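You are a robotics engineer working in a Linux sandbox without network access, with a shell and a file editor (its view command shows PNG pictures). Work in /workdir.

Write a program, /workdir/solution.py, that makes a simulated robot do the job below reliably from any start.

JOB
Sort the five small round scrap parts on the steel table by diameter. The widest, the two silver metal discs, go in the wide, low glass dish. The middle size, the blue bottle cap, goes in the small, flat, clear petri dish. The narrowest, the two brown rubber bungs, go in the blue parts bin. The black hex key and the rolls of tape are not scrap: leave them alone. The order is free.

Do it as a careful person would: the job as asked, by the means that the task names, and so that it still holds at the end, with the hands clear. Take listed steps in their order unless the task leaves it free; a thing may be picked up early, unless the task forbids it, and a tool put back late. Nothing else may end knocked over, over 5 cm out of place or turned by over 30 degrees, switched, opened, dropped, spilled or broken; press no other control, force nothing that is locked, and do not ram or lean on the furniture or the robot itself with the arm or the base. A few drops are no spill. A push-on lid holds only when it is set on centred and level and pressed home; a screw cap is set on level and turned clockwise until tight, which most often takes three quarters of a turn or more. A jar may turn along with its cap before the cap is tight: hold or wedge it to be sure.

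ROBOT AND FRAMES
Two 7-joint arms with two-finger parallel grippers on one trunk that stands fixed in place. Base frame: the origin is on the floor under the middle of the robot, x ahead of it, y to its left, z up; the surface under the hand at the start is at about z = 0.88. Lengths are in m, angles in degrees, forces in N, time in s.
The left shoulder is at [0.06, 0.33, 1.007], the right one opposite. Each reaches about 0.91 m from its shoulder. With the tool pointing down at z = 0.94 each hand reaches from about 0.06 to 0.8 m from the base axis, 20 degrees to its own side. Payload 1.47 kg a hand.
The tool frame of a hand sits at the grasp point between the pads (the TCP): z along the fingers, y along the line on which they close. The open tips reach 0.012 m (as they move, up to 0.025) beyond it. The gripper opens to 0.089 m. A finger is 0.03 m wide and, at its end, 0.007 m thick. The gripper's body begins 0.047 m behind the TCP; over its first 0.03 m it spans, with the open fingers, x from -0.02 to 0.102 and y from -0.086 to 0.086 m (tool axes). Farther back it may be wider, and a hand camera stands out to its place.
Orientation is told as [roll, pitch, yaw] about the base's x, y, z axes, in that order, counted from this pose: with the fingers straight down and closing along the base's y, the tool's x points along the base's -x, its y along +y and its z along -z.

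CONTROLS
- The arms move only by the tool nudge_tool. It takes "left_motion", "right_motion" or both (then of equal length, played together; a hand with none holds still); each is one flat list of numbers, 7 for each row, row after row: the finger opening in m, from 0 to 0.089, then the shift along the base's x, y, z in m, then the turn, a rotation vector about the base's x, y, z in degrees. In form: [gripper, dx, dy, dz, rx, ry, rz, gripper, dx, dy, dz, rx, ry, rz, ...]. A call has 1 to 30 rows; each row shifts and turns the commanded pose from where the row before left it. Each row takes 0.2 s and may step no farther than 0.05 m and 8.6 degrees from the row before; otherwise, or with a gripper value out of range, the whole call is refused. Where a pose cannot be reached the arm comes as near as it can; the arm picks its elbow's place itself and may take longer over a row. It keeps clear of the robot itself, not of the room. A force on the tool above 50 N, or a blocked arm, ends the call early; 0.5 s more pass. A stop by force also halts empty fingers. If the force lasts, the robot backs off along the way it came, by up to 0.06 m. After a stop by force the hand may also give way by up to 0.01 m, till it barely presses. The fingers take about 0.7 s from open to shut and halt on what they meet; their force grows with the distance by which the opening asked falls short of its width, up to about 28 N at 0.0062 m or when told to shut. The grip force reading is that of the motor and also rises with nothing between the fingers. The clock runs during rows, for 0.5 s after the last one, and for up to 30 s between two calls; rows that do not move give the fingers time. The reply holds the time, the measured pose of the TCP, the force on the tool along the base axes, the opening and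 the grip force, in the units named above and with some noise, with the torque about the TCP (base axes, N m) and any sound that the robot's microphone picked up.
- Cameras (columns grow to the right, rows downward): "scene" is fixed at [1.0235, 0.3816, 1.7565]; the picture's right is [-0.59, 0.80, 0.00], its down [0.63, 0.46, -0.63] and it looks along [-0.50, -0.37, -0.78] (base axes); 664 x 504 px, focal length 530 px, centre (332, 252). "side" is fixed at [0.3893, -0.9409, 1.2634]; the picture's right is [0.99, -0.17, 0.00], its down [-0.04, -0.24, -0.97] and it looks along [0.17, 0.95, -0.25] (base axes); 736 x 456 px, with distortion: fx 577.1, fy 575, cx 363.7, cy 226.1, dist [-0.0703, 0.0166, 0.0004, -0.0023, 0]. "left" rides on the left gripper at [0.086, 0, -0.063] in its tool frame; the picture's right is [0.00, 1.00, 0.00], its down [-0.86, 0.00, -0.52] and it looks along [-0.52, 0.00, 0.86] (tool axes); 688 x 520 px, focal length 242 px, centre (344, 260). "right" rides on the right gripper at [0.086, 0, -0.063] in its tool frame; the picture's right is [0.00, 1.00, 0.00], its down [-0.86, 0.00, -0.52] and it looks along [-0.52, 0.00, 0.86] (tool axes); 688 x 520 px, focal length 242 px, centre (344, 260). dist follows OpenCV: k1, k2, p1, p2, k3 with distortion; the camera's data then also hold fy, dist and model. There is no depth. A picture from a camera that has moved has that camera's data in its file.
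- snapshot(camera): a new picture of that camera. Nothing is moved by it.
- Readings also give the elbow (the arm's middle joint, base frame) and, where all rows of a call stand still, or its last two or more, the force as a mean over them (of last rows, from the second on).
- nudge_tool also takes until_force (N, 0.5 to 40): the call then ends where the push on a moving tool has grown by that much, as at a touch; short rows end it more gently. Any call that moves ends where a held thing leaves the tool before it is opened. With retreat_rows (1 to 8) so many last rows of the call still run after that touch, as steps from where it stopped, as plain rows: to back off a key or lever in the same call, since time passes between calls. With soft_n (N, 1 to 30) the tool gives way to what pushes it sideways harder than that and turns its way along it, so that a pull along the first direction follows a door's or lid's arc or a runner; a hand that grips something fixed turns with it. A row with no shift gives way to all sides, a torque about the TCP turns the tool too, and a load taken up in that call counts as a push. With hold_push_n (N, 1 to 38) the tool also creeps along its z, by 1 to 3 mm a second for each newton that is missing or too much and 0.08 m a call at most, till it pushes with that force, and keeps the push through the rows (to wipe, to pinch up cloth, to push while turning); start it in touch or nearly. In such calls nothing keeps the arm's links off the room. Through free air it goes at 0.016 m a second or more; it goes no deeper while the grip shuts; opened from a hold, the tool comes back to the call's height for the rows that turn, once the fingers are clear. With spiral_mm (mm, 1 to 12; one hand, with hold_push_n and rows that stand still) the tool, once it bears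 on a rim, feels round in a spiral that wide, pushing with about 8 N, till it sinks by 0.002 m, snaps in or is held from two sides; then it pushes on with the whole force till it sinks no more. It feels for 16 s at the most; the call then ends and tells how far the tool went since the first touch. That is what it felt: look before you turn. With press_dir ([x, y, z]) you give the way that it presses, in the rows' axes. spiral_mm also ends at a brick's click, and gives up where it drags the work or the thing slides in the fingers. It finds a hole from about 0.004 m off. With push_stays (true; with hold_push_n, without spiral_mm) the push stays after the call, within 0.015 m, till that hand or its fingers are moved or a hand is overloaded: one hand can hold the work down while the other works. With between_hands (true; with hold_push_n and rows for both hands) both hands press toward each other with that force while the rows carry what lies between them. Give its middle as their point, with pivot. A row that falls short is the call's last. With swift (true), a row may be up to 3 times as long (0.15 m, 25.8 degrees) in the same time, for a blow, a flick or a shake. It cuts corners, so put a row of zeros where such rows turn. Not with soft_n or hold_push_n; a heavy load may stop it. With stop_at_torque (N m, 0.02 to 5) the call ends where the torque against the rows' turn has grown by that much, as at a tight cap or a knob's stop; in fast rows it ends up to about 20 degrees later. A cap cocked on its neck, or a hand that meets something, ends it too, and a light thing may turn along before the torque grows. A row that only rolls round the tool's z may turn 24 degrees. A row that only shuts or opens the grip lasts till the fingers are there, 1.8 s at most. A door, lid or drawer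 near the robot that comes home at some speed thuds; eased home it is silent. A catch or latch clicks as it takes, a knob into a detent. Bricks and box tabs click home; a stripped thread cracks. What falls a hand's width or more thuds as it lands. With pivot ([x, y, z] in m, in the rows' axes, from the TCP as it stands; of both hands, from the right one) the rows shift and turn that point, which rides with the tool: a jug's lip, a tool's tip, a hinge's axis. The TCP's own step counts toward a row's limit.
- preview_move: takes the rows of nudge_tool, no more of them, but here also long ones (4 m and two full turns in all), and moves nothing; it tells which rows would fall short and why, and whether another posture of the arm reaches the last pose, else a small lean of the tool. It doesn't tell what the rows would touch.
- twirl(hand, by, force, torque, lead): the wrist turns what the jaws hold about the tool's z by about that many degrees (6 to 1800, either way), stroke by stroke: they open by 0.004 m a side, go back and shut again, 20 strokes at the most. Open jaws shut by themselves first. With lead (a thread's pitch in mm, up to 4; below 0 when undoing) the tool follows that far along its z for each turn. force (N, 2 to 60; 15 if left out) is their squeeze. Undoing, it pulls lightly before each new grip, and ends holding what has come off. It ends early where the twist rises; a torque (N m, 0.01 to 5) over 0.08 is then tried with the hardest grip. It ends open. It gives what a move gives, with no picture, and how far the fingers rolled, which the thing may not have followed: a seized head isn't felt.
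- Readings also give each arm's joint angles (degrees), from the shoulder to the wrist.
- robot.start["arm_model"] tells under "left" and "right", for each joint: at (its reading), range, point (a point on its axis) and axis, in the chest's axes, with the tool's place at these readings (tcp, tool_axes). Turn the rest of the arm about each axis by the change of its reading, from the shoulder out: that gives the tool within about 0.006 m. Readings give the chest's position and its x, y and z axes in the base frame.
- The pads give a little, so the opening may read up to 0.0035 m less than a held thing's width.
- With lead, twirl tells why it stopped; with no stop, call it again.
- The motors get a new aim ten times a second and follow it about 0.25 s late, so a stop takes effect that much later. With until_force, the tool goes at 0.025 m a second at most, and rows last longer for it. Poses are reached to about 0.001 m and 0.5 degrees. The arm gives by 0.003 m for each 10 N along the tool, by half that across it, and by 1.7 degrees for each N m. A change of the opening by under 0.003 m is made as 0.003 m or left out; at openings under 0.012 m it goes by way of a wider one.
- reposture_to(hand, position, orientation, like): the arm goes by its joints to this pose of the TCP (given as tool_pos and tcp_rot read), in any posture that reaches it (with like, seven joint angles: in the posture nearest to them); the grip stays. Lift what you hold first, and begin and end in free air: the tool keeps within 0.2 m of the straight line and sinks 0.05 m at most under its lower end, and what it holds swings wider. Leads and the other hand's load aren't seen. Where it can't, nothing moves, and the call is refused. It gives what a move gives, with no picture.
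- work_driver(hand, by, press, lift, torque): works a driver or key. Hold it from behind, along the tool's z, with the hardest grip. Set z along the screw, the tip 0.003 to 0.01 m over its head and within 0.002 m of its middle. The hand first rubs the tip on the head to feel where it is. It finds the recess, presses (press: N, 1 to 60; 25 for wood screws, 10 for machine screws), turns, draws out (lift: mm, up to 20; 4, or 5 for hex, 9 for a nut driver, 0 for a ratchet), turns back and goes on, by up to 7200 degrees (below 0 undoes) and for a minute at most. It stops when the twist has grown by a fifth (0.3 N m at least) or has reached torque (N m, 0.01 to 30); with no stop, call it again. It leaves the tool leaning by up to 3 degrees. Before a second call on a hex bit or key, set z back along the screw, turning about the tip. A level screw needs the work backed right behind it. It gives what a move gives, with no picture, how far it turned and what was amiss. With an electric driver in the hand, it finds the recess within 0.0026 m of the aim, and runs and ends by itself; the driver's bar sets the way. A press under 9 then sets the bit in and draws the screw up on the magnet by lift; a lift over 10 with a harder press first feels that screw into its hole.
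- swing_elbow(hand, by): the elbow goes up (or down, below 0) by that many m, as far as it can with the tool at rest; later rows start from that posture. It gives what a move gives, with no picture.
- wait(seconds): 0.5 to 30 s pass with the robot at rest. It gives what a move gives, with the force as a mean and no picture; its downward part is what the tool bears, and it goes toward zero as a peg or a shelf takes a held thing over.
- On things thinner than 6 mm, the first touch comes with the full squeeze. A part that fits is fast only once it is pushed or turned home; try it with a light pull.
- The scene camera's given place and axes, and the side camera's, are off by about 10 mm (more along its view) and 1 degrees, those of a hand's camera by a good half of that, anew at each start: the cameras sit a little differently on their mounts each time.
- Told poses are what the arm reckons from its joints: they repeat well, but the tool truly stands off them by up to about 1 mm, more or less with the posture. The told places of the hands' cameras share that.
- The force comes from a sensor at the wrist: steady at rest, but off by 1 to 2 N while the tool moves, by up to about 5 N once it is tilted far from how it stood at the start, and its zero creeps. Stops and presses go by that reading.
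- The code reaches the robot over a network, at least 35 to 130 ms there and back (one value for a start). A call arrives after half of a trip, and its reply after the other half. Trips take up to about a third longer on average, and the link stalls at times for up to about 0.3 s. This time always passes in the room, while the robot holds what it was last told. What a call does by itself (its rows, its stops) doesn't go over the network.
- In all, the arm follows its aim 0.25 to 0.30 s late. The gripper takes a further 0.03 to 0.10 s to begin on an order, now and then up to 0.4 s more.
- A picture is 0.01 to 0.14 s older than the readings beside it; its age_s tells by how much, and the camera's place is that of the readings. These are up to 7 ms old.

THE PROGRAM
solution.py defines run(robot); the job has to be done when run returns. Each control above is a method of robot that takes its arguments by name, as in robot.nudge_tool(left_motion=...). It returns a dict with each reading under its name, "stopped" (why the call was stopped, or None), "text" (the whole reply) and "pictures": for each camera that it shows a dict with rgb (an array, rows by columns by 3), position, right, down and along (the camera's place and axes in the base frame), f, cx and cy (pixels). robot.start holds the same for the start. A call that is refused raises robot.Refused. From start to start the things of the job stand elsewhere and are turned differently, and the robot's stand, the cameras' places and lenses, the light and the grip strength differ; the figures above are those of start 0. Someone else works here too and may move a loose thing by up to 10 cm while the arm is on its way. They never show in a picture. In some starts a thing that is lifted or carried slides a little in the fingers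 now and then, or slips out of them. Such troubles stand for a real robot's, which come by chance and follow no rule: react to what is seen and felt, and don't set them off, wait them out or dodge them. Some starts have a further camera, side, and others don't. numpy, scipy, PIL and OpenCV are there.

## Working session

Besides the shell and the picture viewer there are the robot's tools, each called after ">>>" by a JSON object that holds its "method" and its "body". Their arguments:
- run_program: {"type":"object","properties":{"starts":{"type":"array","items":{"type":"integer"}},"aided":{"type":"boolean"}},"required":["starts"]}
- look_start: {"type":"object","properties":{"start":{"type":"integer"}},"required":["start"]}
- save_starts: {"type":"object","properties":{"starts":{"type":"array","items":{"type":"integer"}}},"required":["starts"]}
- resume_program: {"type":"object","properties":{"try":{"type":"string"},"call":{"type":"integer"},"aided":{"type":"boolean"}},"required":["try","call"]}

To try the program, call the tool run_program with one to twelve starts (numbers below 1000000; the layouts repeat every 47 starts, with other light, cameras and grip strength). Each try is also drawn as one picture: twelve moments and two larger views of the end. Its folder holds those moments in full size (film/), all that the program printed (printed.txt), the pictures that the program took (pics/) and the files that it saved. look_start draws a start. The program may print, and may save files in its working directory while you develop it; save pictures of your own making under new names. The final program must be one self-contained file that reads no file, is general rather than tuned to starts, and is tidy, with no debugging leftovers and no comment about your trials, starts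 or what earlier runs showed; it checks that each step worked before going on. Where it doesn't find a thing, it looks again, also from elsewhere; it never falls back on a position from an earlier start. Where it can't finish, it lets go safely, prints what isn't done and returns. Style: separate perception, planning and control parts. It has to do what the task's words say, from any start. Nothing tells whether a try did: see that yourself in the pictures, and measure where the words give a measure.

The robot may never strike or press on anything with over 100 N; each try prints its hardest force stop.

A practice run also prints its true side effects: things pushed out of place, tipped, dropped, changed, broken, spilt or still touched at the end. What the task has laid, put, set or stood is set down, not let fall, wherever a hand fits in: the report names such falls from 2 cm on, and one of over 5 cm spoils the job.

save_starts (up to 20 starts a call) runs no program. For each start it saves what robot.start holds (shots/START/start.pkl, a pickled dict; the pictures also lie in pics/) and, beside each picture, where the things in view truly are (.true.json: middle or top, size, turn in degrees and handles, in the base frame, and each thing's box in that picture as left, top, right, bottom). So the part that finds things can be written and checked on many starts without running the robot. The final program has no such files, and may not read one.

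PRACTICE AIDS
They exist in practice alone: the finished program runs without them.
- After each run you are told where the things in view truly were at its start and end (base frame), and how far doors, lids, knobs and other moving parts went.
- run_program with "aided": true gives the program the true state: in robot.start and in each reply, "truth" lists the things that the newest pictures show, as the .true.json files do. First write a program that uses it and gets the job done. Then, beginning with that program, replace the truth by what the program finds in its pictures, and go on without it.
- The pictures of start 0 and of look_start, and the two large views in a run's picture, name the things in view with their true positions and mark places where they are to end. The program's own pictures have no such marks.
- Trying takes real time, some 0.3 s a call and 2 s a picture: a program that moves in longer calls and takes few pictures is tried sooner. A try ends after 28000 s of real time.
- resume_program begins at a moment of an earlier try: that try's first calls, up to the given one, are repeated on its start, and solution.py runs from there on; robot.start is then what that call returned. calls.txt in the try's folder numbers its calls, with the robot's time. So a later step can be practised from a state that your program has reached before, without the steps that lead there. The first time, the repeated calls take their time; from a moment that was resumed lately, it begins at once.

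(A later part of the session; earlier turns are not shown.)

>>> {"method": "run_program", "body": {"starts": [28,17,31,32,33,34,0,1,2,3], "aided": true}}

```text
start 28: the program ran to its end; ended at 219 s after 117 calls; force stops 0; side effects: none; picture: runs/012_start28/film.png
truly, at the start (base frame, m): blank flange middle [0.651, 0.226, 0.89], turned -45.0 degrees; crystallising dish middle [0.491, 0.109, 0.922], turned -45.0 degrees; blank flange middle [0.881, 0.025, 0.89], turned 132.0 degrees; cap middle [0.453, -0.085, 0.893], turned -45.0 degrees; petri dish middle [0.496, -0.161, 0.887], turned 44.0 degrees; rubber bung middle [0.596, -0.22, 0.895], turned -61.0 degrees; parts bin middle [0.754, -0.118, 0.942], turned 24.0 degrees; rubber bung middle [0.595, -0.386, 0.895], turned -130.0 degrees; lab wipes box middle [0.475, 0.398, 1.051], turned -56.0 degrees
truly, at the end (base frame, m): blank flange middle [0.425, 0.143, 0.894], turned -123.0 degrees; crystallising dish middle [0.43, 0.178, 0.922], turned -45.0 degrees; blank flange middle [0.462, 0.221, 0.894], turned -145.0 degrees; cap middle [0.498, -0.162, 0.897], turned -46.0 degrees; petri dish middle [0.496, -0.161, 0.887], turned 44.0 degrees; rubber bung middle [0.793, -0.1, 0.899], turned -27.0 degrees; parts bin middle [0.754, -0.118, 0.942], turned 24.0 degrees; rubber bung middle [0.818, -0.154, 0.899], turned -123.0 degrees; grey spray bottle trigger middle [0.553, 0.549, 1.135], turned to -0.0 degrees (shut 0.0, open 20.0); lab wipes box middle [0.475, 0.398, 1.051], turned -56.0 degrees
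truly, parts that move: grey spray bottle trigger turns from 0 (shut) to 20 (open) degrees: -0 at the start, -0 to -0 on the way, -0 at the end; yellow spray bottle trigger turns from 0 (shut) to 20 (open) degrees: -0 at the start, -0 to -0 on the way, -0 at the end
All five parts are sorted.
calls 117 t 218 cpu 35 take 5 swing 4

start 17: the program ran to its end; ended at 294 s after 155 calls; force stops 0; side effects: none; picture: runs/012_start17/film.png
truly, at the start (base frame, m): blank flange middle [0.721, 0.227, 0.89], turned -45.0 degrees; crystallising dish middle [0.562, 0.109, 0.922], turned -45.0 degrees; blank flange middle [0.735, 0.099, 0.89], turned -45.0 degrees; cap middle [0.523, -0.085, 0.893], turned -45.0 degrees; petri dish middle [0.632, -0.146, 0.887], turned -151.0 degrees; rubber bung middle [0.469, -0.053, 0.895], turned -57.0 degrees; parts bin middle [0.875, -0.013, 0.942], turned -147.0 degrees; rubber bung middle [0.838, -0.251, 0.895], turned -175.0 degrees; grey spray bottle trigger middle [0.623, 0.549, 1.135], turned to -0.0 degrees (shut 0.0, open 20.0); grey spray bottle middle [0.607, 0.573, 1.035], turned -55.0 degrees; lab wipes box middle [0.545, 0.398, 1.051], turned -56.0 degrees
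truly, at the end (base frame, m): blank flange middle [0.544, 0.139, 0.894], turned -63.0 degrees; crystallising dish middle [0.562, 0.109, 0.922], turned -45.0 degrees; blank flange middle [0.564, 0.072, 0.894], turned -94.0 degrees; cap middle [0.633, -0.145, 0.897], turned -39.0 degrees; petri dish middle [0.632, -0.146, 0.887], turned -151.0 degrees; rubber bung middle [0.849, -0.034, 0.899], turned -120.0 degrees; parts bin middle [0.873, -0.01, 0.942], turned -146.0 degrees; rubber bung middle [0.875, 0.041, 0.899], turned 179.0 degrees; grey spray bottle trigger middle [0.623, 0.549, 1.135], turned to -0.0 degrees (shut 0.0, open 20.0); lab wipes box middle [0.545, 0.398, 1.051], turned -56.0 degrees
truly, parts that move: grey spray bottle trigger turns from 0 (shut) to 20 (open) degrees: -0 at the start, -0 to -0 on the way, -0 at the end
Trouble: the disc isn't where it was.
All five parts are sorted.
calls 155 t 294 cpu 64 take 6 slide_bin 2 look_closely 2 recover 1 swing 2

start 31: the program ran to its end; ended at 621 s after 300 calls; force stops 0; side effects: glass dish was pushed out of place; picture: runs/012_start31/film.png
truly, at the start (base frame, m): blank flange middle [0.62, -0.3, 0.89], turned -90.0 degrees; crystallising dish middle [0.432, -0.277, 0.922], turned -83.0 degrees; blank flange middle [0.62, -0.396, 0.89], turned 44.0 degrees; cap middle [0.26, -0.38, 0.893], turned -90.0 degrees; petri dish middle [0.407, -0.542, 0.887], turned 131.0 degrees; rubber bung middle [0.189, -0.431, 0.895], turned -80.0 degrees; parts bin middle [0.664, -0.62, 0.942], turned -40.0 degrees; rubber bung middle [0.128, -0.686, 0.895], turned 173.0 degrees; lab wipes box middle [0.617, -0.054, 1.051], turned -101.0 degrees; masking tape roll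 middle [0.265, -0.725, 0.904], turned -90.0 degrees
truly, at the end (base frame, m): blank flange middle [0.503, -0.179, 0.894], turned 6.0 degrees; crystallising dish middle [0.499, -0.207, 0.922], turned -76.0 degrees; blank flange middle [0.511, -0.245, 0.894], turned -12.0 degrees; cap middle [0.408, -0.541, 0.897], turned -107.0 degrees; petri dish middle [0.407, -0.542, 0.887], turned 131.0 degrees; rubber bung middle [0.189, -0.431, 0.895], turned -80.0 degrees; parts bin middle [0.664, -0.62, 0.943], turned -40.0 degrees; rubber bung middle [0.668, -0.664, 0.899], turned -129.0 degrees; lab wipes box middle [0.63, -0.021, 1.051], turned -107.0 degrees
truly, parts that move: grey spray bottle trigger turns from 0 (shut) to 20 (open) degrees: -0 at the start, -0 to -0 on the way, -0 at the end; yellow spray bottle trigger turns from 0 (shut) to 20 (open) degrees: -0 at the start, -0 to -0 on the way, -0 at the end
Trouble: the bung isn't where it was.
Trouble: no hand can get at the bung.
Trouble: the bung isn't where it was.
Trouble: no hand can get at the disc.
Not done: a bung wasn't found.
calls 300 t 621 cpu 106 take 5 hand_over 3 look_closely 55 recover 4 swing 8

start 32: the program ran to its end; ended at 278 s after 152 calls; force stops 0; side effects: none; picture: runs/012_start32/film.png
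truly, at the start (base frame, m): blank flange middle [0.65, 0.227, 0.89], turned -45.0 degrees; crystallising dish middle [0.491, 0.109, 0.922], turned -45.0 degrees; blank flange middle [0.734, 0.142, 0.89], turned -157.0 degrees; cap middle [0.453, -0.085, 0.893], turned -45.0 degrees; petri dish middle [0.482, -0.199, 0.887], turned 106.0 degrees; rubber bung middle [0.371, 0.036, 0.895], turned 28.0 degrees; parts bin middle [0.859, -0.046, 0.942], turned 16.0 degrees; rubber bung middle [0.743, -0.176, 0.895], turned 103.0 degrees; lab wipes box middle [0.474, 0.398, 1.051], turned -56.0 degrees
truly, at the end (base frame, m): blank flange middle [0.47, 0.136, 0.894], turned -57.0 degrees; crystallising dish middle [0.491, 0.109, 0.922], turned -45.0 degrees; blank flange middle [0.492, 0.068, 0.894], turned 141.0 degrees; cap middle [0.483, -0.201, 0.897], turned -48.0 degrees; petri dish middle [0.482, -0.199, 0.887], turned 106.0 degrees; rubber bung middle [0.894, -0.034, 0.899], turned -35.0 degrees; parts bin middle [0.862, -0.051, 0.942], turned 16.0 degrees; grey spray bottle trigger middle [0.552, 0.549, 1.135], turned to -0.0 degrees (shut 0.0, open 20.0); lab wipes box middle [0.474, 0.398, 1.051], turned -56.0 degrees
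truly, parts that move: grey spray bottle trigger turns from 0 (shut) to 20 (open) degrees: -0 at the start, -0 to -0 on the way, -0 at the end
Trouble: the bung doesn't show where it was set down.
All five parts are sorted.
calls 152 t 278 cpu 51 take 5 slide_bin 2 look_closely 1 recover 1 swing 7

start 33: the program ran to its end; ended at 243 s after 132 calls; force stops 0; side effects: none; picture: runs/012_start33/film.png
truly, at the start (base frame, m): blank flange middle [0.615, 0.262, 0.89], turned -45.0 degrees; crystallising dish middle [0.456, 0.145, 0.922], turned -45.0 degrees; blank flange middle [0.643, 0.169, 0.89], turned 50.0 degrees; cap middle [0.417, -0.049, 0.893], turned -45.0 degrees; petri dish middle [0.463, -0.219, 0.887], turned 134.0 degrees; rubber bung middle [0.344, 0.039, 0.895], turned 45.0 degrees; parts bin middle [0.769, -0.038, 0.942], turned 2.0 degrees; rubber bung middle [0.576, -0.382, 0.895], turned 76.0 degrees; lab wipes box middle [0.439, 0.433, 1.051], turned -56.0 degrees; masking tape roll middle [0.665, -0.29, 0.904], turned -45.0 degrees
truly, at the end (base frame, m): blank flange middle [0.47, 0.177, 0.894], turned -122.0 degrees; crystallising dish middle [0.456, 0.145, 0.922], turned -45.0 degrees; blank flange middle [0.476, 0.108, 0.894], turned 18.0 degrees; cap middle [0.463, -0.22, 0.897], turned -53.0 degrees; petri dish middle [0.463, -0.22, 0.887], turned 134.0 degrees; rubber bung middle [0.811, -0.077, 0.899], turned -58.0 degrees; parts bin middle [0.769, -0.038, 0.942], turned 2.0 degrees; rubber bung middle [0.759, -0.085, 0.899], turned 103.0 degrees; grey spray bottle trigger middle [0.517, 0.585, 1.135], turned to -0.0 degrees (shut 0.0, open 20.0); lab wipes box middle [0.439, 0.433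, 1.051], turned -56.0 degrees; yellow spray bottle trigger middle [0.637, -0.682, 1.185], turned to -0.0 degrees (shut 0.0, open 20.0)
truly, parts that move: grey spray bottle trigger turns from 0 (shut) to 20 (open) degrees: -0 at the start, -0 to -0 on the way, -0 at the end; yellow spray bottle trigger turns from 0 (shut) to 20 (open) degrees: -0 at the start, -0 to -0 on the way, -0 at the end
Trouble: the disc slipped out of the fingers.
Trouble: the disc slipped out of the fingers.
All five parts are sorted.
calls 132 t 242 cpu 44 take 7 recover 2 swing 2

start 34: the program ran to its end; ended at 210 s after 103 calls; force stops 0; side effects: none; picture: runs/012_start34/film.png
truly, at the start (base frame, m): blank flange middle [0.651, 0.156, 0.89], turned -45.0 degrees; crystallising dish middle [0.491, 0.038, 0.922], turned -45.0 degrees; blank flange middle [0.895, 0.065, 0.89], turned 149.0 degrees; cap middle [0.453, -0.156, 0.893], turned -45.0 degrees; petri dish middle [0.532, -0.214, 0.887], turned 73.0 degrees; rubber bung middle [0.396, -0.071, 0.895], turned -39.0 degrees; parts bin middle [0.693, -0.051, 0.942], turned 134.0 degrees; rubber bung middle [0.743, -0.499, 0.895], turned -42.0 degrees; lab wipes box middle [0.475, 0.327, 1.051], turned -56.0 degrees
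truly, at the end (base frame, m): blank flange middle [0.499, 0.074, 0.894], turned -126.0 degrees; crystallising dish middle [0.491, 0.038, 0.922], turned -45.0 degrees; blank flange middle [0.531, 0.011, 0.894], turned 135.0 degrees; cap middle [0.534, -0.214, 0.897], turned -43.0 degrees; petri dish middle [0.533, -0.215, 0.887], turned 74.0 degrees; rubber bung middle [0.727, -0.061, 0.899], turned -127.0 degrees; parts bin middle [0.693, -0.051, 0.942], turned 134.0 degrees; rubber bung middle [0.69, -0.023, 0.899], turned 130.0 degrees; grey spray bottle trigger middle [0.553, 0.478, 1.135], turned to -0.0 degrees (shut 0.0, open 20.0); lab wipes box middle [0.475, 0.327, 1.051], turned -56.0 degrees; grey spray bottle middle [0.536, 0.502, 1.035], turned -55.0 degrees
truly, parts that move: grey spray bottle trigger turns from 0 (shut) to 20 (open) degrees: -0 at the start, -0 to -0 on the way, -0 at the end; yellow spray bottle trigger turns from 0 (shut) to 20 (open) degrees: -0 at the start, -0 to -0 on the way, -0 at the end
All five parts are sorted.
calls 103 t 209 cpu 29 take 5 swing 1

start 0: the program ran to its end; ended at 262 s after 137 calls; force stops 0; side effects: none; picture: runs/012_start0/film.png
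truly, at the start (base frame, m): blank flange middle [0.65, 0.297, 0.89], turned -45.0 degrees; crystallising dish middle [0.491, 0.18, 0.922], turned -45.0 degrees; blank flange middle [0.656, -0.037, 0.89], turned -118.0 degrees; cap middle [0.453, -0.014, 0.893], turned -45.0 degrees; petri dish middle [0.477, -0.147, 0.887], turned -99.0 degrees; rubber bung middle [0.552, 0.0, 0.895], turned -45.0 degrees; parts bin middle [0.833, 0.044, 0.942], turned 35.0 degrees; rubber bung middle [0.505, -0.321, 0.895], turned -32.0 degrees; lab wipes box middle [0.474, 0.469, 1.051], turned -56.0 degrees
truly, at the end (base frame, m): blank flange middle [0.496, 0.14, 0.894], turned -96.0 degrees; crystallising dish middle [0.491, 0.18, 0.922], turned -45.0 degrees; blank flange middle [0.47, 0.202, 0.894], turned -101.0 degrees; cap middle [0.477, -0.146, 0.897], turned -60.0 degrees; petri dish middle [0.477, -0.147, 0.887], turned -99.0 degrees; rubber bung middle [0.831, 0.016, 0.899], turned -114.0 degrees; parts bin middle [0.833, 0.042, 0.942], turned 35.0 degrees; rubber bung middle [0.874, 0.029, 0.899], turned -43.0 degrees; lab wipes box middle [0.474, 0.469, 1.051], turned -56.0 degrees; grey spray bottle trigger middle [0.552, 0.62, 1.135], turned to -0.0 degrees (shut 0.0, open 20.0); yellow spray bottle trigger middle [0.673, -0.647, 1.185], turned to -0.0 degrees (shut 0.0, open 20.0)
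truly, parts that move: grey spray bottle trigger turns from 0 (shut) to 20 (open) degrees: -0 at the start, -0 to -0 on the way, -0 at the end; yellow spray bottle trigger turns from 0 (shut) to 20 (open) degrees: -0 at the start, -0 to -0 on the way, -0 at the end
All five parts are sorted.
calls 137 t 261 cpu 48 take 5 slide_bin 2 swing 4

start 1: the program ran to its end; ended at 206 s after 119 calls; force stops 0; side effects: none; picture: runs/012_start1/film.png
truly, at the start (base frame, m): blank flange middle [0.67, -0.3, 0.89], turned -90.0 degrees; crystallising dish middle [0.475, -0.27, 0.922], turned -90.0 degrees; blank flange middle [0.59, -0.4, 0.89], turned -90.0 degrees; cap middle [0.31, -0.38, 0.893], turned -90.0 degrees; petri dish middle [0.226, -0.482, 0.887], turned -175.0 degrees; rubber bung middle [0.37, -0.404, 0.895], turned -95.0 degrees; parts bin middle [0.628, -0.682, 0.942], turned -104.0 degrees; rubber bung middle [0.316, -0.587, 0.895], turned -101.0 degrees; lab wipes box middle [0.667, -0.054, 1.051], turned -101.0 degrees; masking tape roll middle [0.315, -0.725, 0.904], turned -90.0 degrees
truly, at the end (base frame, m): blank flange middle [0.441, -0.262, 0.894], turned -79.0 degrees; crystallising dish middle [0.475, -0.27, 0.922], turned -90.0 degrees; blank flange middle [0.496, -0.306, 0.894], turned -137.0 degrees; cap middle [0.227, -0.485, 0.897], turned -132.0 degrees; petri dish middle [0.226, -0.482, 0.887], turned -175.0 degrees; rubber bung middle [0.582, -0.696, 0.899], turned 168.0 degrees; parts bin middle [0.628, -0.682, 0.942], turned -104.0 degrees; rubber bung middle [0.643, -0.664, 0.899], turned 13.0 degrees
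truly, parts that move: grey spray bottle trigger turns from 0 (shut) to 20 (open) degrees: -0 at the start, -0 to -0 on the way, -0 at the end
Trouble: no hand can get at the disc.
All five parts are sorted.
calls 119 t 206 cpu 37 take 5 hand_over 1 look_closely 1 recover 1 swing 5

start 2: the program ran to its end; ended at 202 s after 111 calls; force stops 0; side effects: none; picture: runs/012_start2/film.png
truly, at the start (base frame, m): blank flange middle [0.686, 0.191, 0.89], turned -45.0 degrees; crystallising dish middle [0.527, 0.074, 0.922], turned -45.0 degrees; blank flange middle [0.722, 0.029, 0.89], turned -3.0 degrees; cap middle [0.488, -0.12, 0.893], turned -45.0 degrees; petri dish middle [0.621, -0.27, 0.887], turned -78.0 degrees; rubber bung middle [0.632, -0.069, 0.895], turned -92.0 degrees; parts bin middle [0.804, -0.125, 0.942], turned -26.0 degrees; rubber bung middle [0.525, -0.344, 0.895], turned 55.0 degrees; lab wipes box middle [0.51, 0.362, 1.051], turned -56.0 degrees
truly, at the end (base frame, m): blank flange middle [0.501, 0.073, 0.894], turned -69.0 degrees; crystallising dish middle [0.527, 0.074, 0.922], turned -45.0 degrees; blank flange middle [0.562, 0.102, 0.894], turned 30.0 degrees; cap middle [0.621, -0.27, 0.897], turned -65.0 degrees; petri dish middle [0.621, -0.27, 0.887], turned -78.0 degrees; rubber bung middle [0.813, -0.151, 0.899], turned -91.0 degrees; parts bin middle [0.804, -0.125, 0.942], turned -26.0 degrees; rubber bung middle [0.845, -0.119, 0.899], turned 47.0 degrees; grey spray bottle trigger middle [0.588, 0.514, 1.135], turned to -0.0 degrees (shut 0.0, open 20.0); lab wipes box middle [0.51, 0.362, 1.051], turned -56.0 degrees; grey spray bottle middle [0.571, 0.537, 1.035], turned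 -55.0 degrees
truly, parts that move: grey spray bottle trigger turns from 0 (shut) to 20 (open) degrees: -0 at the start, -0 to -0 on the way, -0 at the end; yellow spray bottle trigger turns from 0 (shut) to 20 (open) degrees: -0 at the start, -0 to -0 on the way, -0 at the end
All five parts are sorted.
calls 111 t 202 cpu 34 take 5 swing 3

start 3: the program ran to its end; ended at 195 s after 102 calls; force stops 0; side effects: none; picture: runs/012_start3/film.png
truly, at the start (base frame, m): blank flange middle [0.65, 0.227, 0.89], turned -45.0 degrees; crystallising dish middle [0.491, 0.109, 0.922], turned -45.0 degrees; blank flange middle [0.665, 0.099, 0.89], turned -45.0 degrees; cap middle [0.453, -0.085, 0.893], turned -45.0 degrees; petri dish middle [0.521, -0.185, 0.887], turned -33.0 degrees; rubber bung middle [0.595, -0.252, 0.895], turned 31.0 degrees; parts bin middle [0.811, -0.078, 0.942], turned 56.0 degrees; rubber bung middle [0.551, -0.348, 0.895], turned -14.0 degrees; lab wipes box middle [0.474, 0.398, 1.051], turned -56.0 degrees
truly, at the end (base frame, m): blank flange middle [0.503, 0.144, 0.894], turned -113.0 degrees; crystallising dish middle [0.491, 0.109, 0.922], turned -45.0 degrees; blank flange middle [0.492, 0.074, 0.894], turned -124.0 degrees; cap middle [0.521, -0.186, 0.897], turned -46.0 degrees; petri dish middle [0.52, -0.186, 0.887], turned -33.0 degrees; rubber bung middle [0.862, -0.128, 0.899], turned -82.0 degrees; parts bin middle [0.811, -0.078, 0.942], turned 56.0 degrees; rubber bung middle [0.829, -0.074, 0.899], turned -152.0 degrees; grey spray bottle trigger middle [0.552, 0.549, 1.135], turned to -0.0 degrees (shut 0.0, open 20.0); lab wipes box middle [0.474, 0.398, 1.051], turned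 -56.0 degrees
truly, parts that move: grey spray bottle trigger turns from 0 (shut) to 20 (open) degrees: -0 at the start, -0 to -0 on the way, -0 at the end
All five parts are sorted.
calls 102 t 195 cpu 31 take 5 swing 2
```

View /workdir/runs/012_start31/film.png

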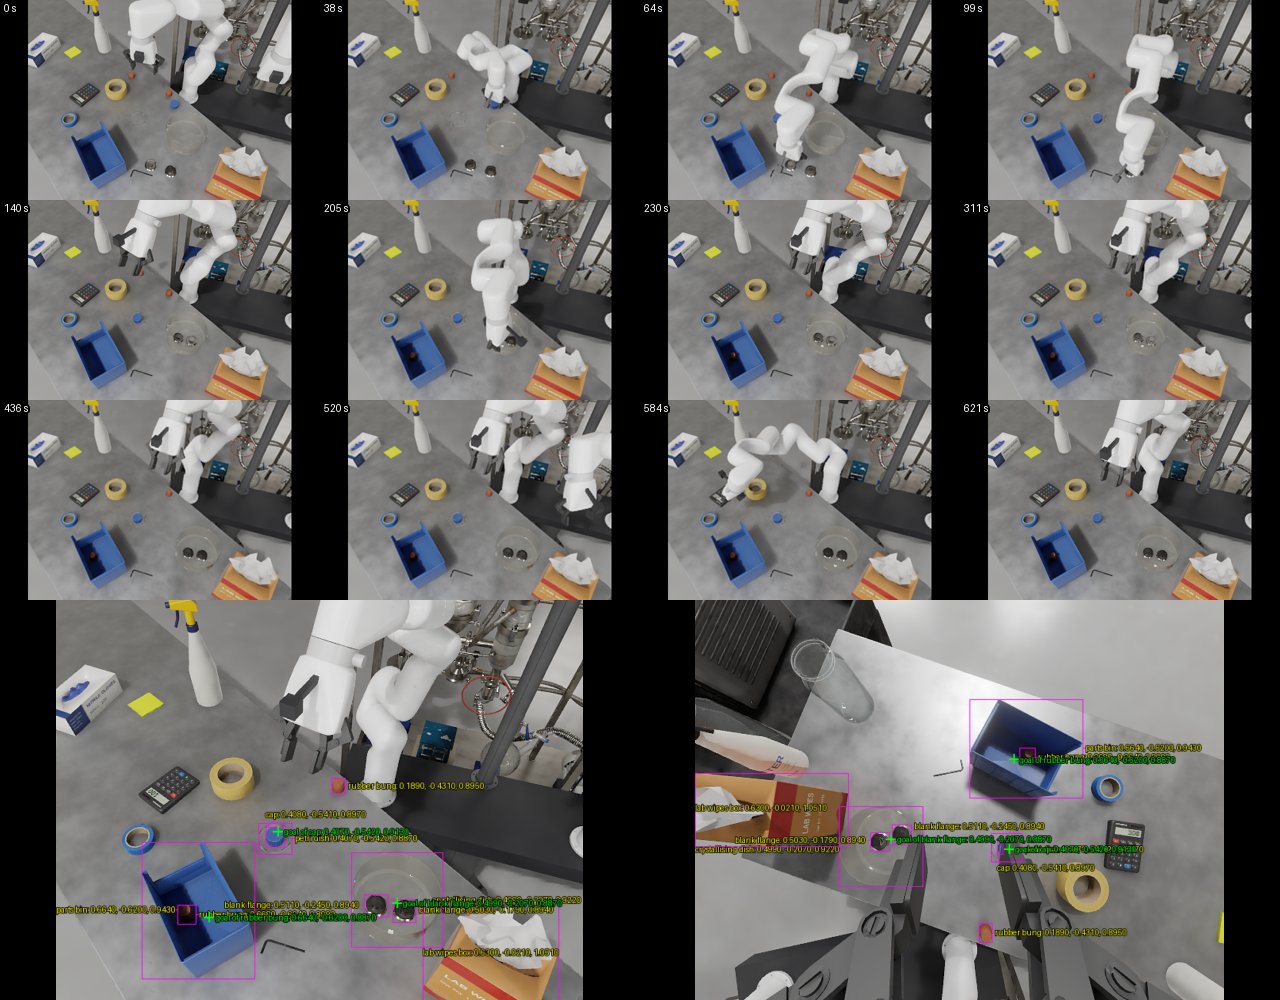

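```bash
cd /workdir && cut -c1-230 runs/012_start31/trace.txt | grep -v "^search\|^swing" | sed -n 1,130p
```

```text
  seen *cap(0.262,-0.379) *petri(0.411,-0.540) *bin(0.666,-0.619,320,0) *dish(0.434,-0.276) *disc(0.623,-0.395) *disc(0.623,-0.299) *bung(0.129,-0.685)
survey cpu 6
  #1 nudge l n19 g0.089 t10 [0.3615, 0.0834, 1.3494] [32, -12, 3, 69, 6, 104, -13] gap 0.089 F [0.0, 0.0, -0.3]  
  #2 nudge r n24 g0.089 t16 [0.4713, -0.5127, 1.3512] [-45, -18, 14, 84, 8, 79, -5] gap 0.089 F [0.1, -0.3, 0.1]  
  #3 snap scene pic 4
  #4 snap right pic 5
  #5 snap left pic 6
  #6 snap side pic 7
  seen *cap(0.261,-0.380) *petri(0.409,-0.539) *bin(0.664,-0.619,320,0) *dish(0.433,-0.276) *disc(0.619,-0.395) *disc(0.620,-0.299) *bung(0.129,-0.685)
sort cap(0.261,-0.380) cpu 9
best_transfer cap(0.261,-0.380) petri(0.409,-0.539) cpu 9
  -> ('right', np.float64(8.1), 0, 0)
take right cap(0.261,-0.380) -0.0 cpu 11
  #7 repos r n0 g0.000 t25 [0.4709, -0.513, 1.351] [-16, -18, -6, 84, -3, 78, 2] gap 0.089 F [0.0, -0.5, 0.6]  
  #8 repos r n0 g0.000 t26 [0.471, -0.5129, 1.3509] [12, -20, -24, 84, -14, 80, 9] gap 0.089 F [0.3, -0.3, 0.5]  
  #9 repos r n0 g0.000 t27 [0.4713, -0.5129, 1.3508] [40, -26, -38, 83, -29, 84, 18] gap 0.089 F [0.3, -0.4, 0.6]  
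  #10 repos r n0 g0.000 t29 [0.4711, -0.5134, 1.3514] [64, -37, -42, 81, -48, 94, 28] gap 0.089 F [0.3, -0.2, 0.8]  
  #11 repos r n0 g0.000 t30 [0.4715, -0.512, 1.3515] [81, -46, -39, 79, -64, 106, 34] gap 0.089 F [0.1, -0.3, 0.5]  
  #12 nudge r n13 g0.089 t33 [0.2603, -0.3795, 0.9839] [62, -88, -38, 152, -41, 110, 58] gap 0.089 F [-0.1, -0.3, 0.2]  
  #13 nudge r n1 g0.073 t34 [0.2602, -0.3796, 0.9852] [62, -88, -38, 151, -41, 110, 58] gap 0.073 F [-0.1, -0.2, 0.2]  
  #14 snap right pic 8
  seen *cap(0.260,-0.380) petri(0.409,-0.539) bin(0.664,-0.619,320,0) dish(0.433,-0.276) disc(0.619,-0.395) disc(0.620,-0.299) bung(0.129,-0.685)
enter goal c5.8 d0 [ 0.26  -0.38   0.915] [0. 0. 0.] cpu 13
  #15 nudge r n7 g0.073 F t38 [0.2602, -0.3811, 0.9143] [56, -95, -49, 162, -52, 107, 56] gap 0.073 F [-0.1, -0.1, 0.4]  
  #16 nudge r n1 g0.000 t40 [0.2601, -0.381, 0.9144] [56, -95, -49, 162, -52, 107, 56] gap 0.0454 F [-0.2, -0.1, 0.5]  
  #17 nudge r n2 g0.000 t40 [0.2606, -0.3802, 0.9298] [58, -93, -46, 159, -49, 108, 57] gap 0.0454 F [-0.2, -0.1, 0.1]  
  #18 nudge r n4 g0.000 t42 [0.26, -0.3803, 0.9853] [62, -88, -38, 151, -41, 111, 58] gap 0.0454 F [-0.2, -0.1, 0.0]  
  #19 nudge r n6 g0.000 t45 [0.3826, -0.511, 0.9879] [69, -78, -57, 127, -60, 108, 53] gap 0.0454 F [-0.2, -0.1, 0.2]  
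  #20 repos r n0 g0.000 t46 [0.3818, -0.5101, 0.988] [51, -54, -59, 130, -44, 86, 39] gap 0.0454 F [-0.2, -0.2, 0.0]  
  #21 repos r n0 g0.000 t47 [0.3823, -0.5103, 0.9878] [35, -37, -53, 132, -30, 75, 26] gap 0.0454 F [-0.2, -0.2, -0.1]  
  #22 repos r n0 g0.000 t49 [0.3822, -0.5103, 0.9882] [15, -27, -38, 133, -17, 69, 15] gap 0.0454 F [-0.3, -0.1, -0.2]  
  #23 repos r n0 g0.000 t50 [0.3823, -0.51, 0.9888] [-11, -21, -16, 134, -6, 67, 6] gap 0.0454 F [0.0, -0.3, 0.0]  
  #24 nudge r n2 g0.000 t51 [0.4083, -0.5394, 0.9888] [-11, -14, -19, 127, -5, 66, 3] gap 0.0454 F [-0.3, -0.4, 0.2]  
  #25 snap right pic 9
  seen *petri(0.408,-0.541) bin(0.664,-0.619,320,0) *dish(0.433,-0.276) disc(0.619,-0.395) disc(0.620,-0.299) *bung(0.129,-0.685)
set_down right goal c1.6 d0 [ 0.408 -0.541  0.919] [0. 0. 0.] 0.884 cpu 15
enter goal c1.6 d0 [ 0.408 -0.541  0.919] [0. 0. 0.] cpu 15
  #26 nudge r n6 g0.000 F t54 [0.4084, -0.54, 0.9246] [-11, -10, -20, 134, -4, 55, 2] gap 0.0454 F [-0.5, -0.1, 0.3]  
  #27 nudge r n7 g0.000 F t57 [0.409, -0.5405, 0.9183] [-11, -9, -20, 135, -4, 54, 3] gap 0.0454 F [-0.2, -0.3, 0.7] stopped in row 7 (right hand): the force on the tool changed by as much as was asked; the commanded pose now lies
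  #28 nudge r n1 g0.055 t58 [0.409, -0.5405, 0.9182] [-11, -9, -20, 135, -4, 54, 3] gap 0.0547 F [-0.3, -0.2, 0.3]  
  #29 nudge r n2 g0.055 t59 [0.4081, -0.5408, 0.9345] [-11, -10, -19, 133, -4, 57, 3] gap 0.0547 F [-0.2, -0.3, 0.2]  
  #30 nudge r n4 g0.055 t60 [0.4074, -0.5402, 0.989] [-11, -14, -18, 127, -5, 66, 4] gap 0.0547 F [-0.2, -0.2, 0.1]  
  #31 snap right pic 10
  seen *petri(0.408,-0.542) bin(0.664,-0.619,320,0) *dish(0.433,-0.276) disc(0.619,-0.395) disc(0.620,-0.299) *bung(0.129,-0.685) *cap(0.409,-0.539)
sort disc(0.619,-0.395) cpu 15
best_transfer disc(0.619,-0.395) dish(0.433,-0.276) cpu 15
  -> ('right', np.float64(0.4), 0, 0)
take right disc(0.619,-0.395) -0.0 cpu 16
  #32 nudge r n8 g0.055 t64 [0.6197, -0.3943, 0.983] [0, 18, -8, 92, 3, 71, -2] gap 0.0547 F [-0.6, -0.2, 0.2]  
  #33 nudge r n1 g0.050 t65 [0.6195, -0.3945, 0.9827] [0, 18, -8, 92, 3, 71, -2] gap 0.0499 F [-0.4, -0.1, 0.2]  
  #34 snap right pic 11
  seen *petri(0.408,-0.542) bin(0.664,-0.619,320,0) dish(0.433,-0.276) *disc(0.619,-0.395) *disc(0.620,-0.299) bung(0.129,-0.685) cap(0.409,-0.539)
enter goal c0.0 d0 [ 0.619 -0.395  0.913] [0. 0. 0.] cpu 16
  #35 nudge r n7 g0.050 F t69 [0.6198, -0.3948, 0.9142] [0, 21, -8, 99, 3, 60, -2] gap 0.0499 F [-0.4, -0.2, 0.4]  
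  #36 nudge r n1 g0.000 t70 [0.6199, -0.3948, 0.914] [0, 21, -8, 99, 3, 60, -3] gap 0.0237 F [-0.4, -0.3, 0.4]  
  #37 nudge r n1 g0.000 t71 [0.6195, -0.3947, 0.9291] [0, 20, -8, 98, 3, 62, -2] gap 0.0237 F [-0.3, -0.1, -0.6]  
  #38 nudge r n4 g0.000 t73 [0.6188, -0.3947, 0.9837] [0, 18, -8, 92, 2, 70, -2] gap 0.0237 F [-0.3, -0.2, -0.9]  
  #39 nudge r n3 g0.000 t74 [0.5676, -0.3689, 0.9825] [4, 7, -8, 106, 1, 67, 20] gap 0.0237 F [-0.4, -0.1, -1.1]  
  #40 nudge r n2 g0.000 t76 [0.567, -0.369, 1.028] [4, 6, -8, 100, 1, 74, 21] gap 0.0237 F [-0.3, -0.2, -0.9]  
  #41 nudge r n7 g0.000 t78 [0.4464, -0.3103, 1.0269] [5, -18, -2, 125, 0, 72, 71] gap 0.0237 F [0.2, -0.1, -0.8]  
  #42 snap right pic 12
  seen petri(0.408,-0.542) bin(0.664,-0.619,320,0) *dish(0.432,-0.276) *disc(0.619,-0.299) bung(0.129,-0.685) cap(0.409,-0.539)
set_down right goal c0.4 d0 [ 0.446 -0.309  0.918] [-71.  -0.   0.] 0.884 cpu 17
enter goal c0.4 d0 [ 0.446 -0.309  0.918] [-71.  -0.   0.] cpu 17
  #43 nudge r n9 g0.000 F t83 [0.4461, -0.3093, 0.9231] [5, -13, -2, 138, 0, 55, 70] gap 0.0237 F [-0.1, 0.1, -1.0]  
  #44 nudge r n7 g0.000 F t85 [0.4468, -0.3091, 0.9184] [5, -12, -2, 138, 0, 54, 71] gap 0.0237 F [-0.1, -0.2, 0.2] stopped in row 7 (right hand): the force on the tool changed by as much as was asked; the commanded pose now lies 
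  #45 nudge r n1 g0.040 t86 [0.4468, -0.3091, 0.9184] [5, -12, -2, 138, 0, 54, 71] gap 0.039 F [-0.2, 0.0, 0.1]  
  #46 nudge r n1 g0.040 t87 [0.4456, -0.3095, 0.9317] [5, -14, -2, 137, 0, 56, 71] gap 0.0397 F [0.0, -0.4, -0.1]  
  #47 nudge r n7 g0.040 t89 [0.4464, -0.3091, 1.0283] [4, -18, -1, 125, 0, 73, 70] gap 0.0397 F [-0.3, 0.3, -0.2]  
  #48 snap right pic 13
  seen petri(0.408,-0.542) bin(0.664,-0.619,320,0) *dish(0.432,-0.276) *disc(0.619,-0.299) bung(0.129,-0.685) cap(0.409,-0.539) *disc(0.447,-0.309)
sort disc(0.619,-0.299) cpu 17
best_transfer disc(0.619,-0.299) dish(0.432,-0.276) cpu 17
  -> ('right', np.float64(0.5), 0, 0)
take right disc(0.619,-0.299) 0.0 cpu 18
  #49 nudge r n6 g0.040 t92 [0.6199, -0.2986, 1.0279] [5, 17, -2, 86, 1, 78, 28] gap 0.039 F [-0.2, -0.3, 0.2]  
  #50 nudge r n2 g0.040 t93 [0.6187, -0.2995, 0.984] [5, 17, -2, 93, 1, 71, 29] gap 0.039 F [-0.4, 0.0, 0.6]  
  #51 nudge r n1 g0.050 t94 [0.6189, -0.2995, 0.9841] [5, 17, -2, 93, 1, 70, 29] gap 0.0506 F [0.1, -0.1, 0.4]  
  #52 snap right pic 14
  seen *petri(0.407,-0.542) bin(0.664,-0.619,320,0) dish(0.432,-0.276) *disc(0.620,-0.299) bung(0.129,-0.685) *cap(0.409,-0.539) disc(0.447,-0.309)
enter goal c0.1 d0 [ 0.62  -0.299  0.913] [-29.   0.   0.] cpu 19
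  #53 nudge r n7 g0.050 F t98 [0.62, -0.2993, 0.9128] [5, 20, -2, 100, 1, 60, 28] gap 0.0506 F [-0.2, -0.2, 0.3]  
  #54 nudge r n1 g0.000 t99 [0.6198, -0.2993, 0.9129] [5, 20, -2, 100, 1, 60, 28] gap 0.0237 F [-0.1, -0.2, 0.5]  
  #55 nudge r n2 g0.000 t100 [0.62, -0.2984, 0.9287] [5, 19, -2, 99, 1, 62, 28] gap 0.0237 F [0.0, 0.1, -1.0]  
  #56 nudge r n4 g0.000 t102 [0.62, -0.2988, 0.9839] [5, 17, -2, 92, 1, 71, 28] gap 0.0237 F [-0.1, 0.0, -1.3]  
  #57 nudge r n2 g0.000 t103 [0.6197, -0.2986, 1.0272] [5, 16, -2, 86, 1, 78, 28] gap 0.0237 F [0.1, 0.0, -1.4]  
  #58 nudge r n14 g0.000 t107 [0.4438, -0.2462, 1.029] [10, -17, 1, 125, 2, 72, -54] gap 0.0237 F [0.0, 0.0, -0.7]  
  #59 snap right pic 15
  seen petri(0.407,-0.542) bin(0.664,-0.619,320,0) *dish(0.432,-0.277) bung(0.129,-0.685) cap(0.409,-0.539) disc(0.447,-0.309)
set_down right goal c0.5 d0 [ 0.444 -0.244  0.918] [52.  1.  0.] 0.884 cpu 20
enter goal c0.5 d0 [ 0.444 -0.244  0.918] [52.  1.  0.] cpu 20
  #60 nudge r n9 g0.000 F t112 [0.4437, -0.2442, 0.9233] [10, -12, 2, 138, 2, 54, -54] gap 0.0237 F [0.0, 0.1, -1.0]  
  #61 nudge r n7 g0.000 F t114 [0.4441, -0.2428, 0.9168] [10, -12, 2, 138, 2, 52, -54] gap 0.0237 F [-0.5, -0.1, 0.7] stopped in row 7 (right hand): the force on the tool changed by as much as was asked; the commanded pose now lie
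  #62 nudge r n1 g0.040 t115 [0.444, -0.2428, 0.9168] [10, -12, 2, 138, 2, 52, -54] gap 0.0403 F [-0.2, 0.1, 0.2]  
  #63 nudge r n2 g0.040 t116 [0.4436, -0.2441, 0.9336] [10, -13, 2, 137, 2, 55, -54] gap 0.0403 F [-0.1, 0.0, 0.0]  
  #64 nudge r n7 g0.040 t118 [0.443, -0.2454, 1.0284] [10, -17, 2, 125, 1, 72, -53] gap 0.0403 F [-0.1, -0.1, -0.4]  
  #65 snap right pic 16
  seen petri(0.407,-0.542) bin(0.664,-0.619,320,0) *dish(0.432,-0.277) bung(0.129,-0.685) cap(0.409,-0.539) *disc(0.446,-0.308) *disc(0.443,-0.242)
sort bung(0.129,-0.685) cpu 20
best_transfer bung(0.129,-0.685) bin(0.664,-0.619,320,0) cpu 20
  -> ('right', np.float64(0.3), 0, 0)
take right bung(0.129,-0.685) 0.0 cpu 21
  #66 repos r n0 g0.000 t122 [0.4427, -0.2451, 1.0289] [-15, -19, 23, 124, 9, 73, -60] gap 0.0403 F [-0.2, -0.1, -0.1]  
  #67 repos r n0 g0.000 t124 [0.4432, -0.2449, 1.0286] [-40, -25, 43, 124, 18, 75, -69] gap 0.0403 F [0.0, -0.2, 0.1]  
  #68 repos r n0 g0.000 t125 [0.4432, -0.2452, 1.0285] [-59, -36, 56, 123, 31, 81, -80] gap 0.0403 F [-0.1, -0.3, 0.2]  
  #69 nudge r n12 g0.040 t129 [0.2743, -0.5817, 1.104] [-88, -32, 28, 120, 13, 90, -60] gap 0.0403 F [-0.2, -0.3, 0.0]  
  #70 nudge r n7 g0.040 t131 [0.1288, -0.6851, 1.0067] [-107, -24, 24, 132, 10, 71, -38] gap 0.0403 F [-0.1, 0.0, -0.1]  
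  #71 nudge r n1 g0.040 t132 [0.1291, -0.6841, 0.9856] [-106, -24, 24, 135, 10, 67, -38] gap 0.0403 F [-0.2, -0.7, 0.3]  
  #72 nudge r n1 g0.059 t133 [0.1284, -0.6851, 0.9854] [-106, -24, 24, 135, 10, 67, -38] gap 0.0592 F [-0.1, -0.1, 0.1]  
  #73 snap right pic 17
  seen petri(0.407,-0.542) bin(0.664,-0.619,320,0) dish(0.432,-0.277) bung(0.129,-0.685) cap(0.409,-0.539) disc(0.446,-0.308) disc(0.443,-0.242) *bung(0.089,-0.642)
look_closely [ 0.129 -0.685] right cpu 23
  #74 nudge r n5 g0.059 t136 [0.1006, -0.6747, 1.0479] [-100, -29, 8, 132, 14, 75, -77] gap 0.0592 F [0.0, -0.1, 0.1]  
  #75 snap right pic 18
  seen petri(0.407,-0.542) bin(0.664,-0.619,320,0) dish(0.432,-0.277) bung(0.129,-0.685) cap(0.409,-0.539) disc(0.446,-0.308) disc(0.443,-0.242) *bung(0.089,-0.642)
Trouble: the bung isn't where it was.
recover cpu 23
  #76 snap right pic 19
  seen petri(0.407,-0.542) bin(0.664,-0.619,320,0) dish(0.432,-0.277) cap(0.409,-0.539) disc(0.446,-0.308) disc(0.443,-0.242) *bung(0.089,-0.641)
survey cpu 23
  #77 nudge r n15 g0.059 t140 [0.4746, -0.5057, 1.3489] [-96, -29, 40, 82, 36, 87, -22] gap 0.0592 F [0.4, -0.5, 0.1]  
  #78 snap scene pic 20
  #79 snap right pic 21
  #80 snap left pic 22
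  #81 snap side pic 23
  seen *petri(0.409,-0.541) *bin(0.663,-0.618,320,0) *dish(0.432,-0.277) *cap(0.409,-0.539) *disc(0.447,-0.309) *disc(0.443,-0.243) *bung(0.089,-0.642)
sort bung(0.089,-0.642) cpu 28
best_transfer bung(0.089,-0.642) bin(0.663,-0.618,320,0) cpu 28
  -> ('right', np.float64(0.8), 0, 0)
take right bung(0.089,-0.642) -0.0 cpu 29
```

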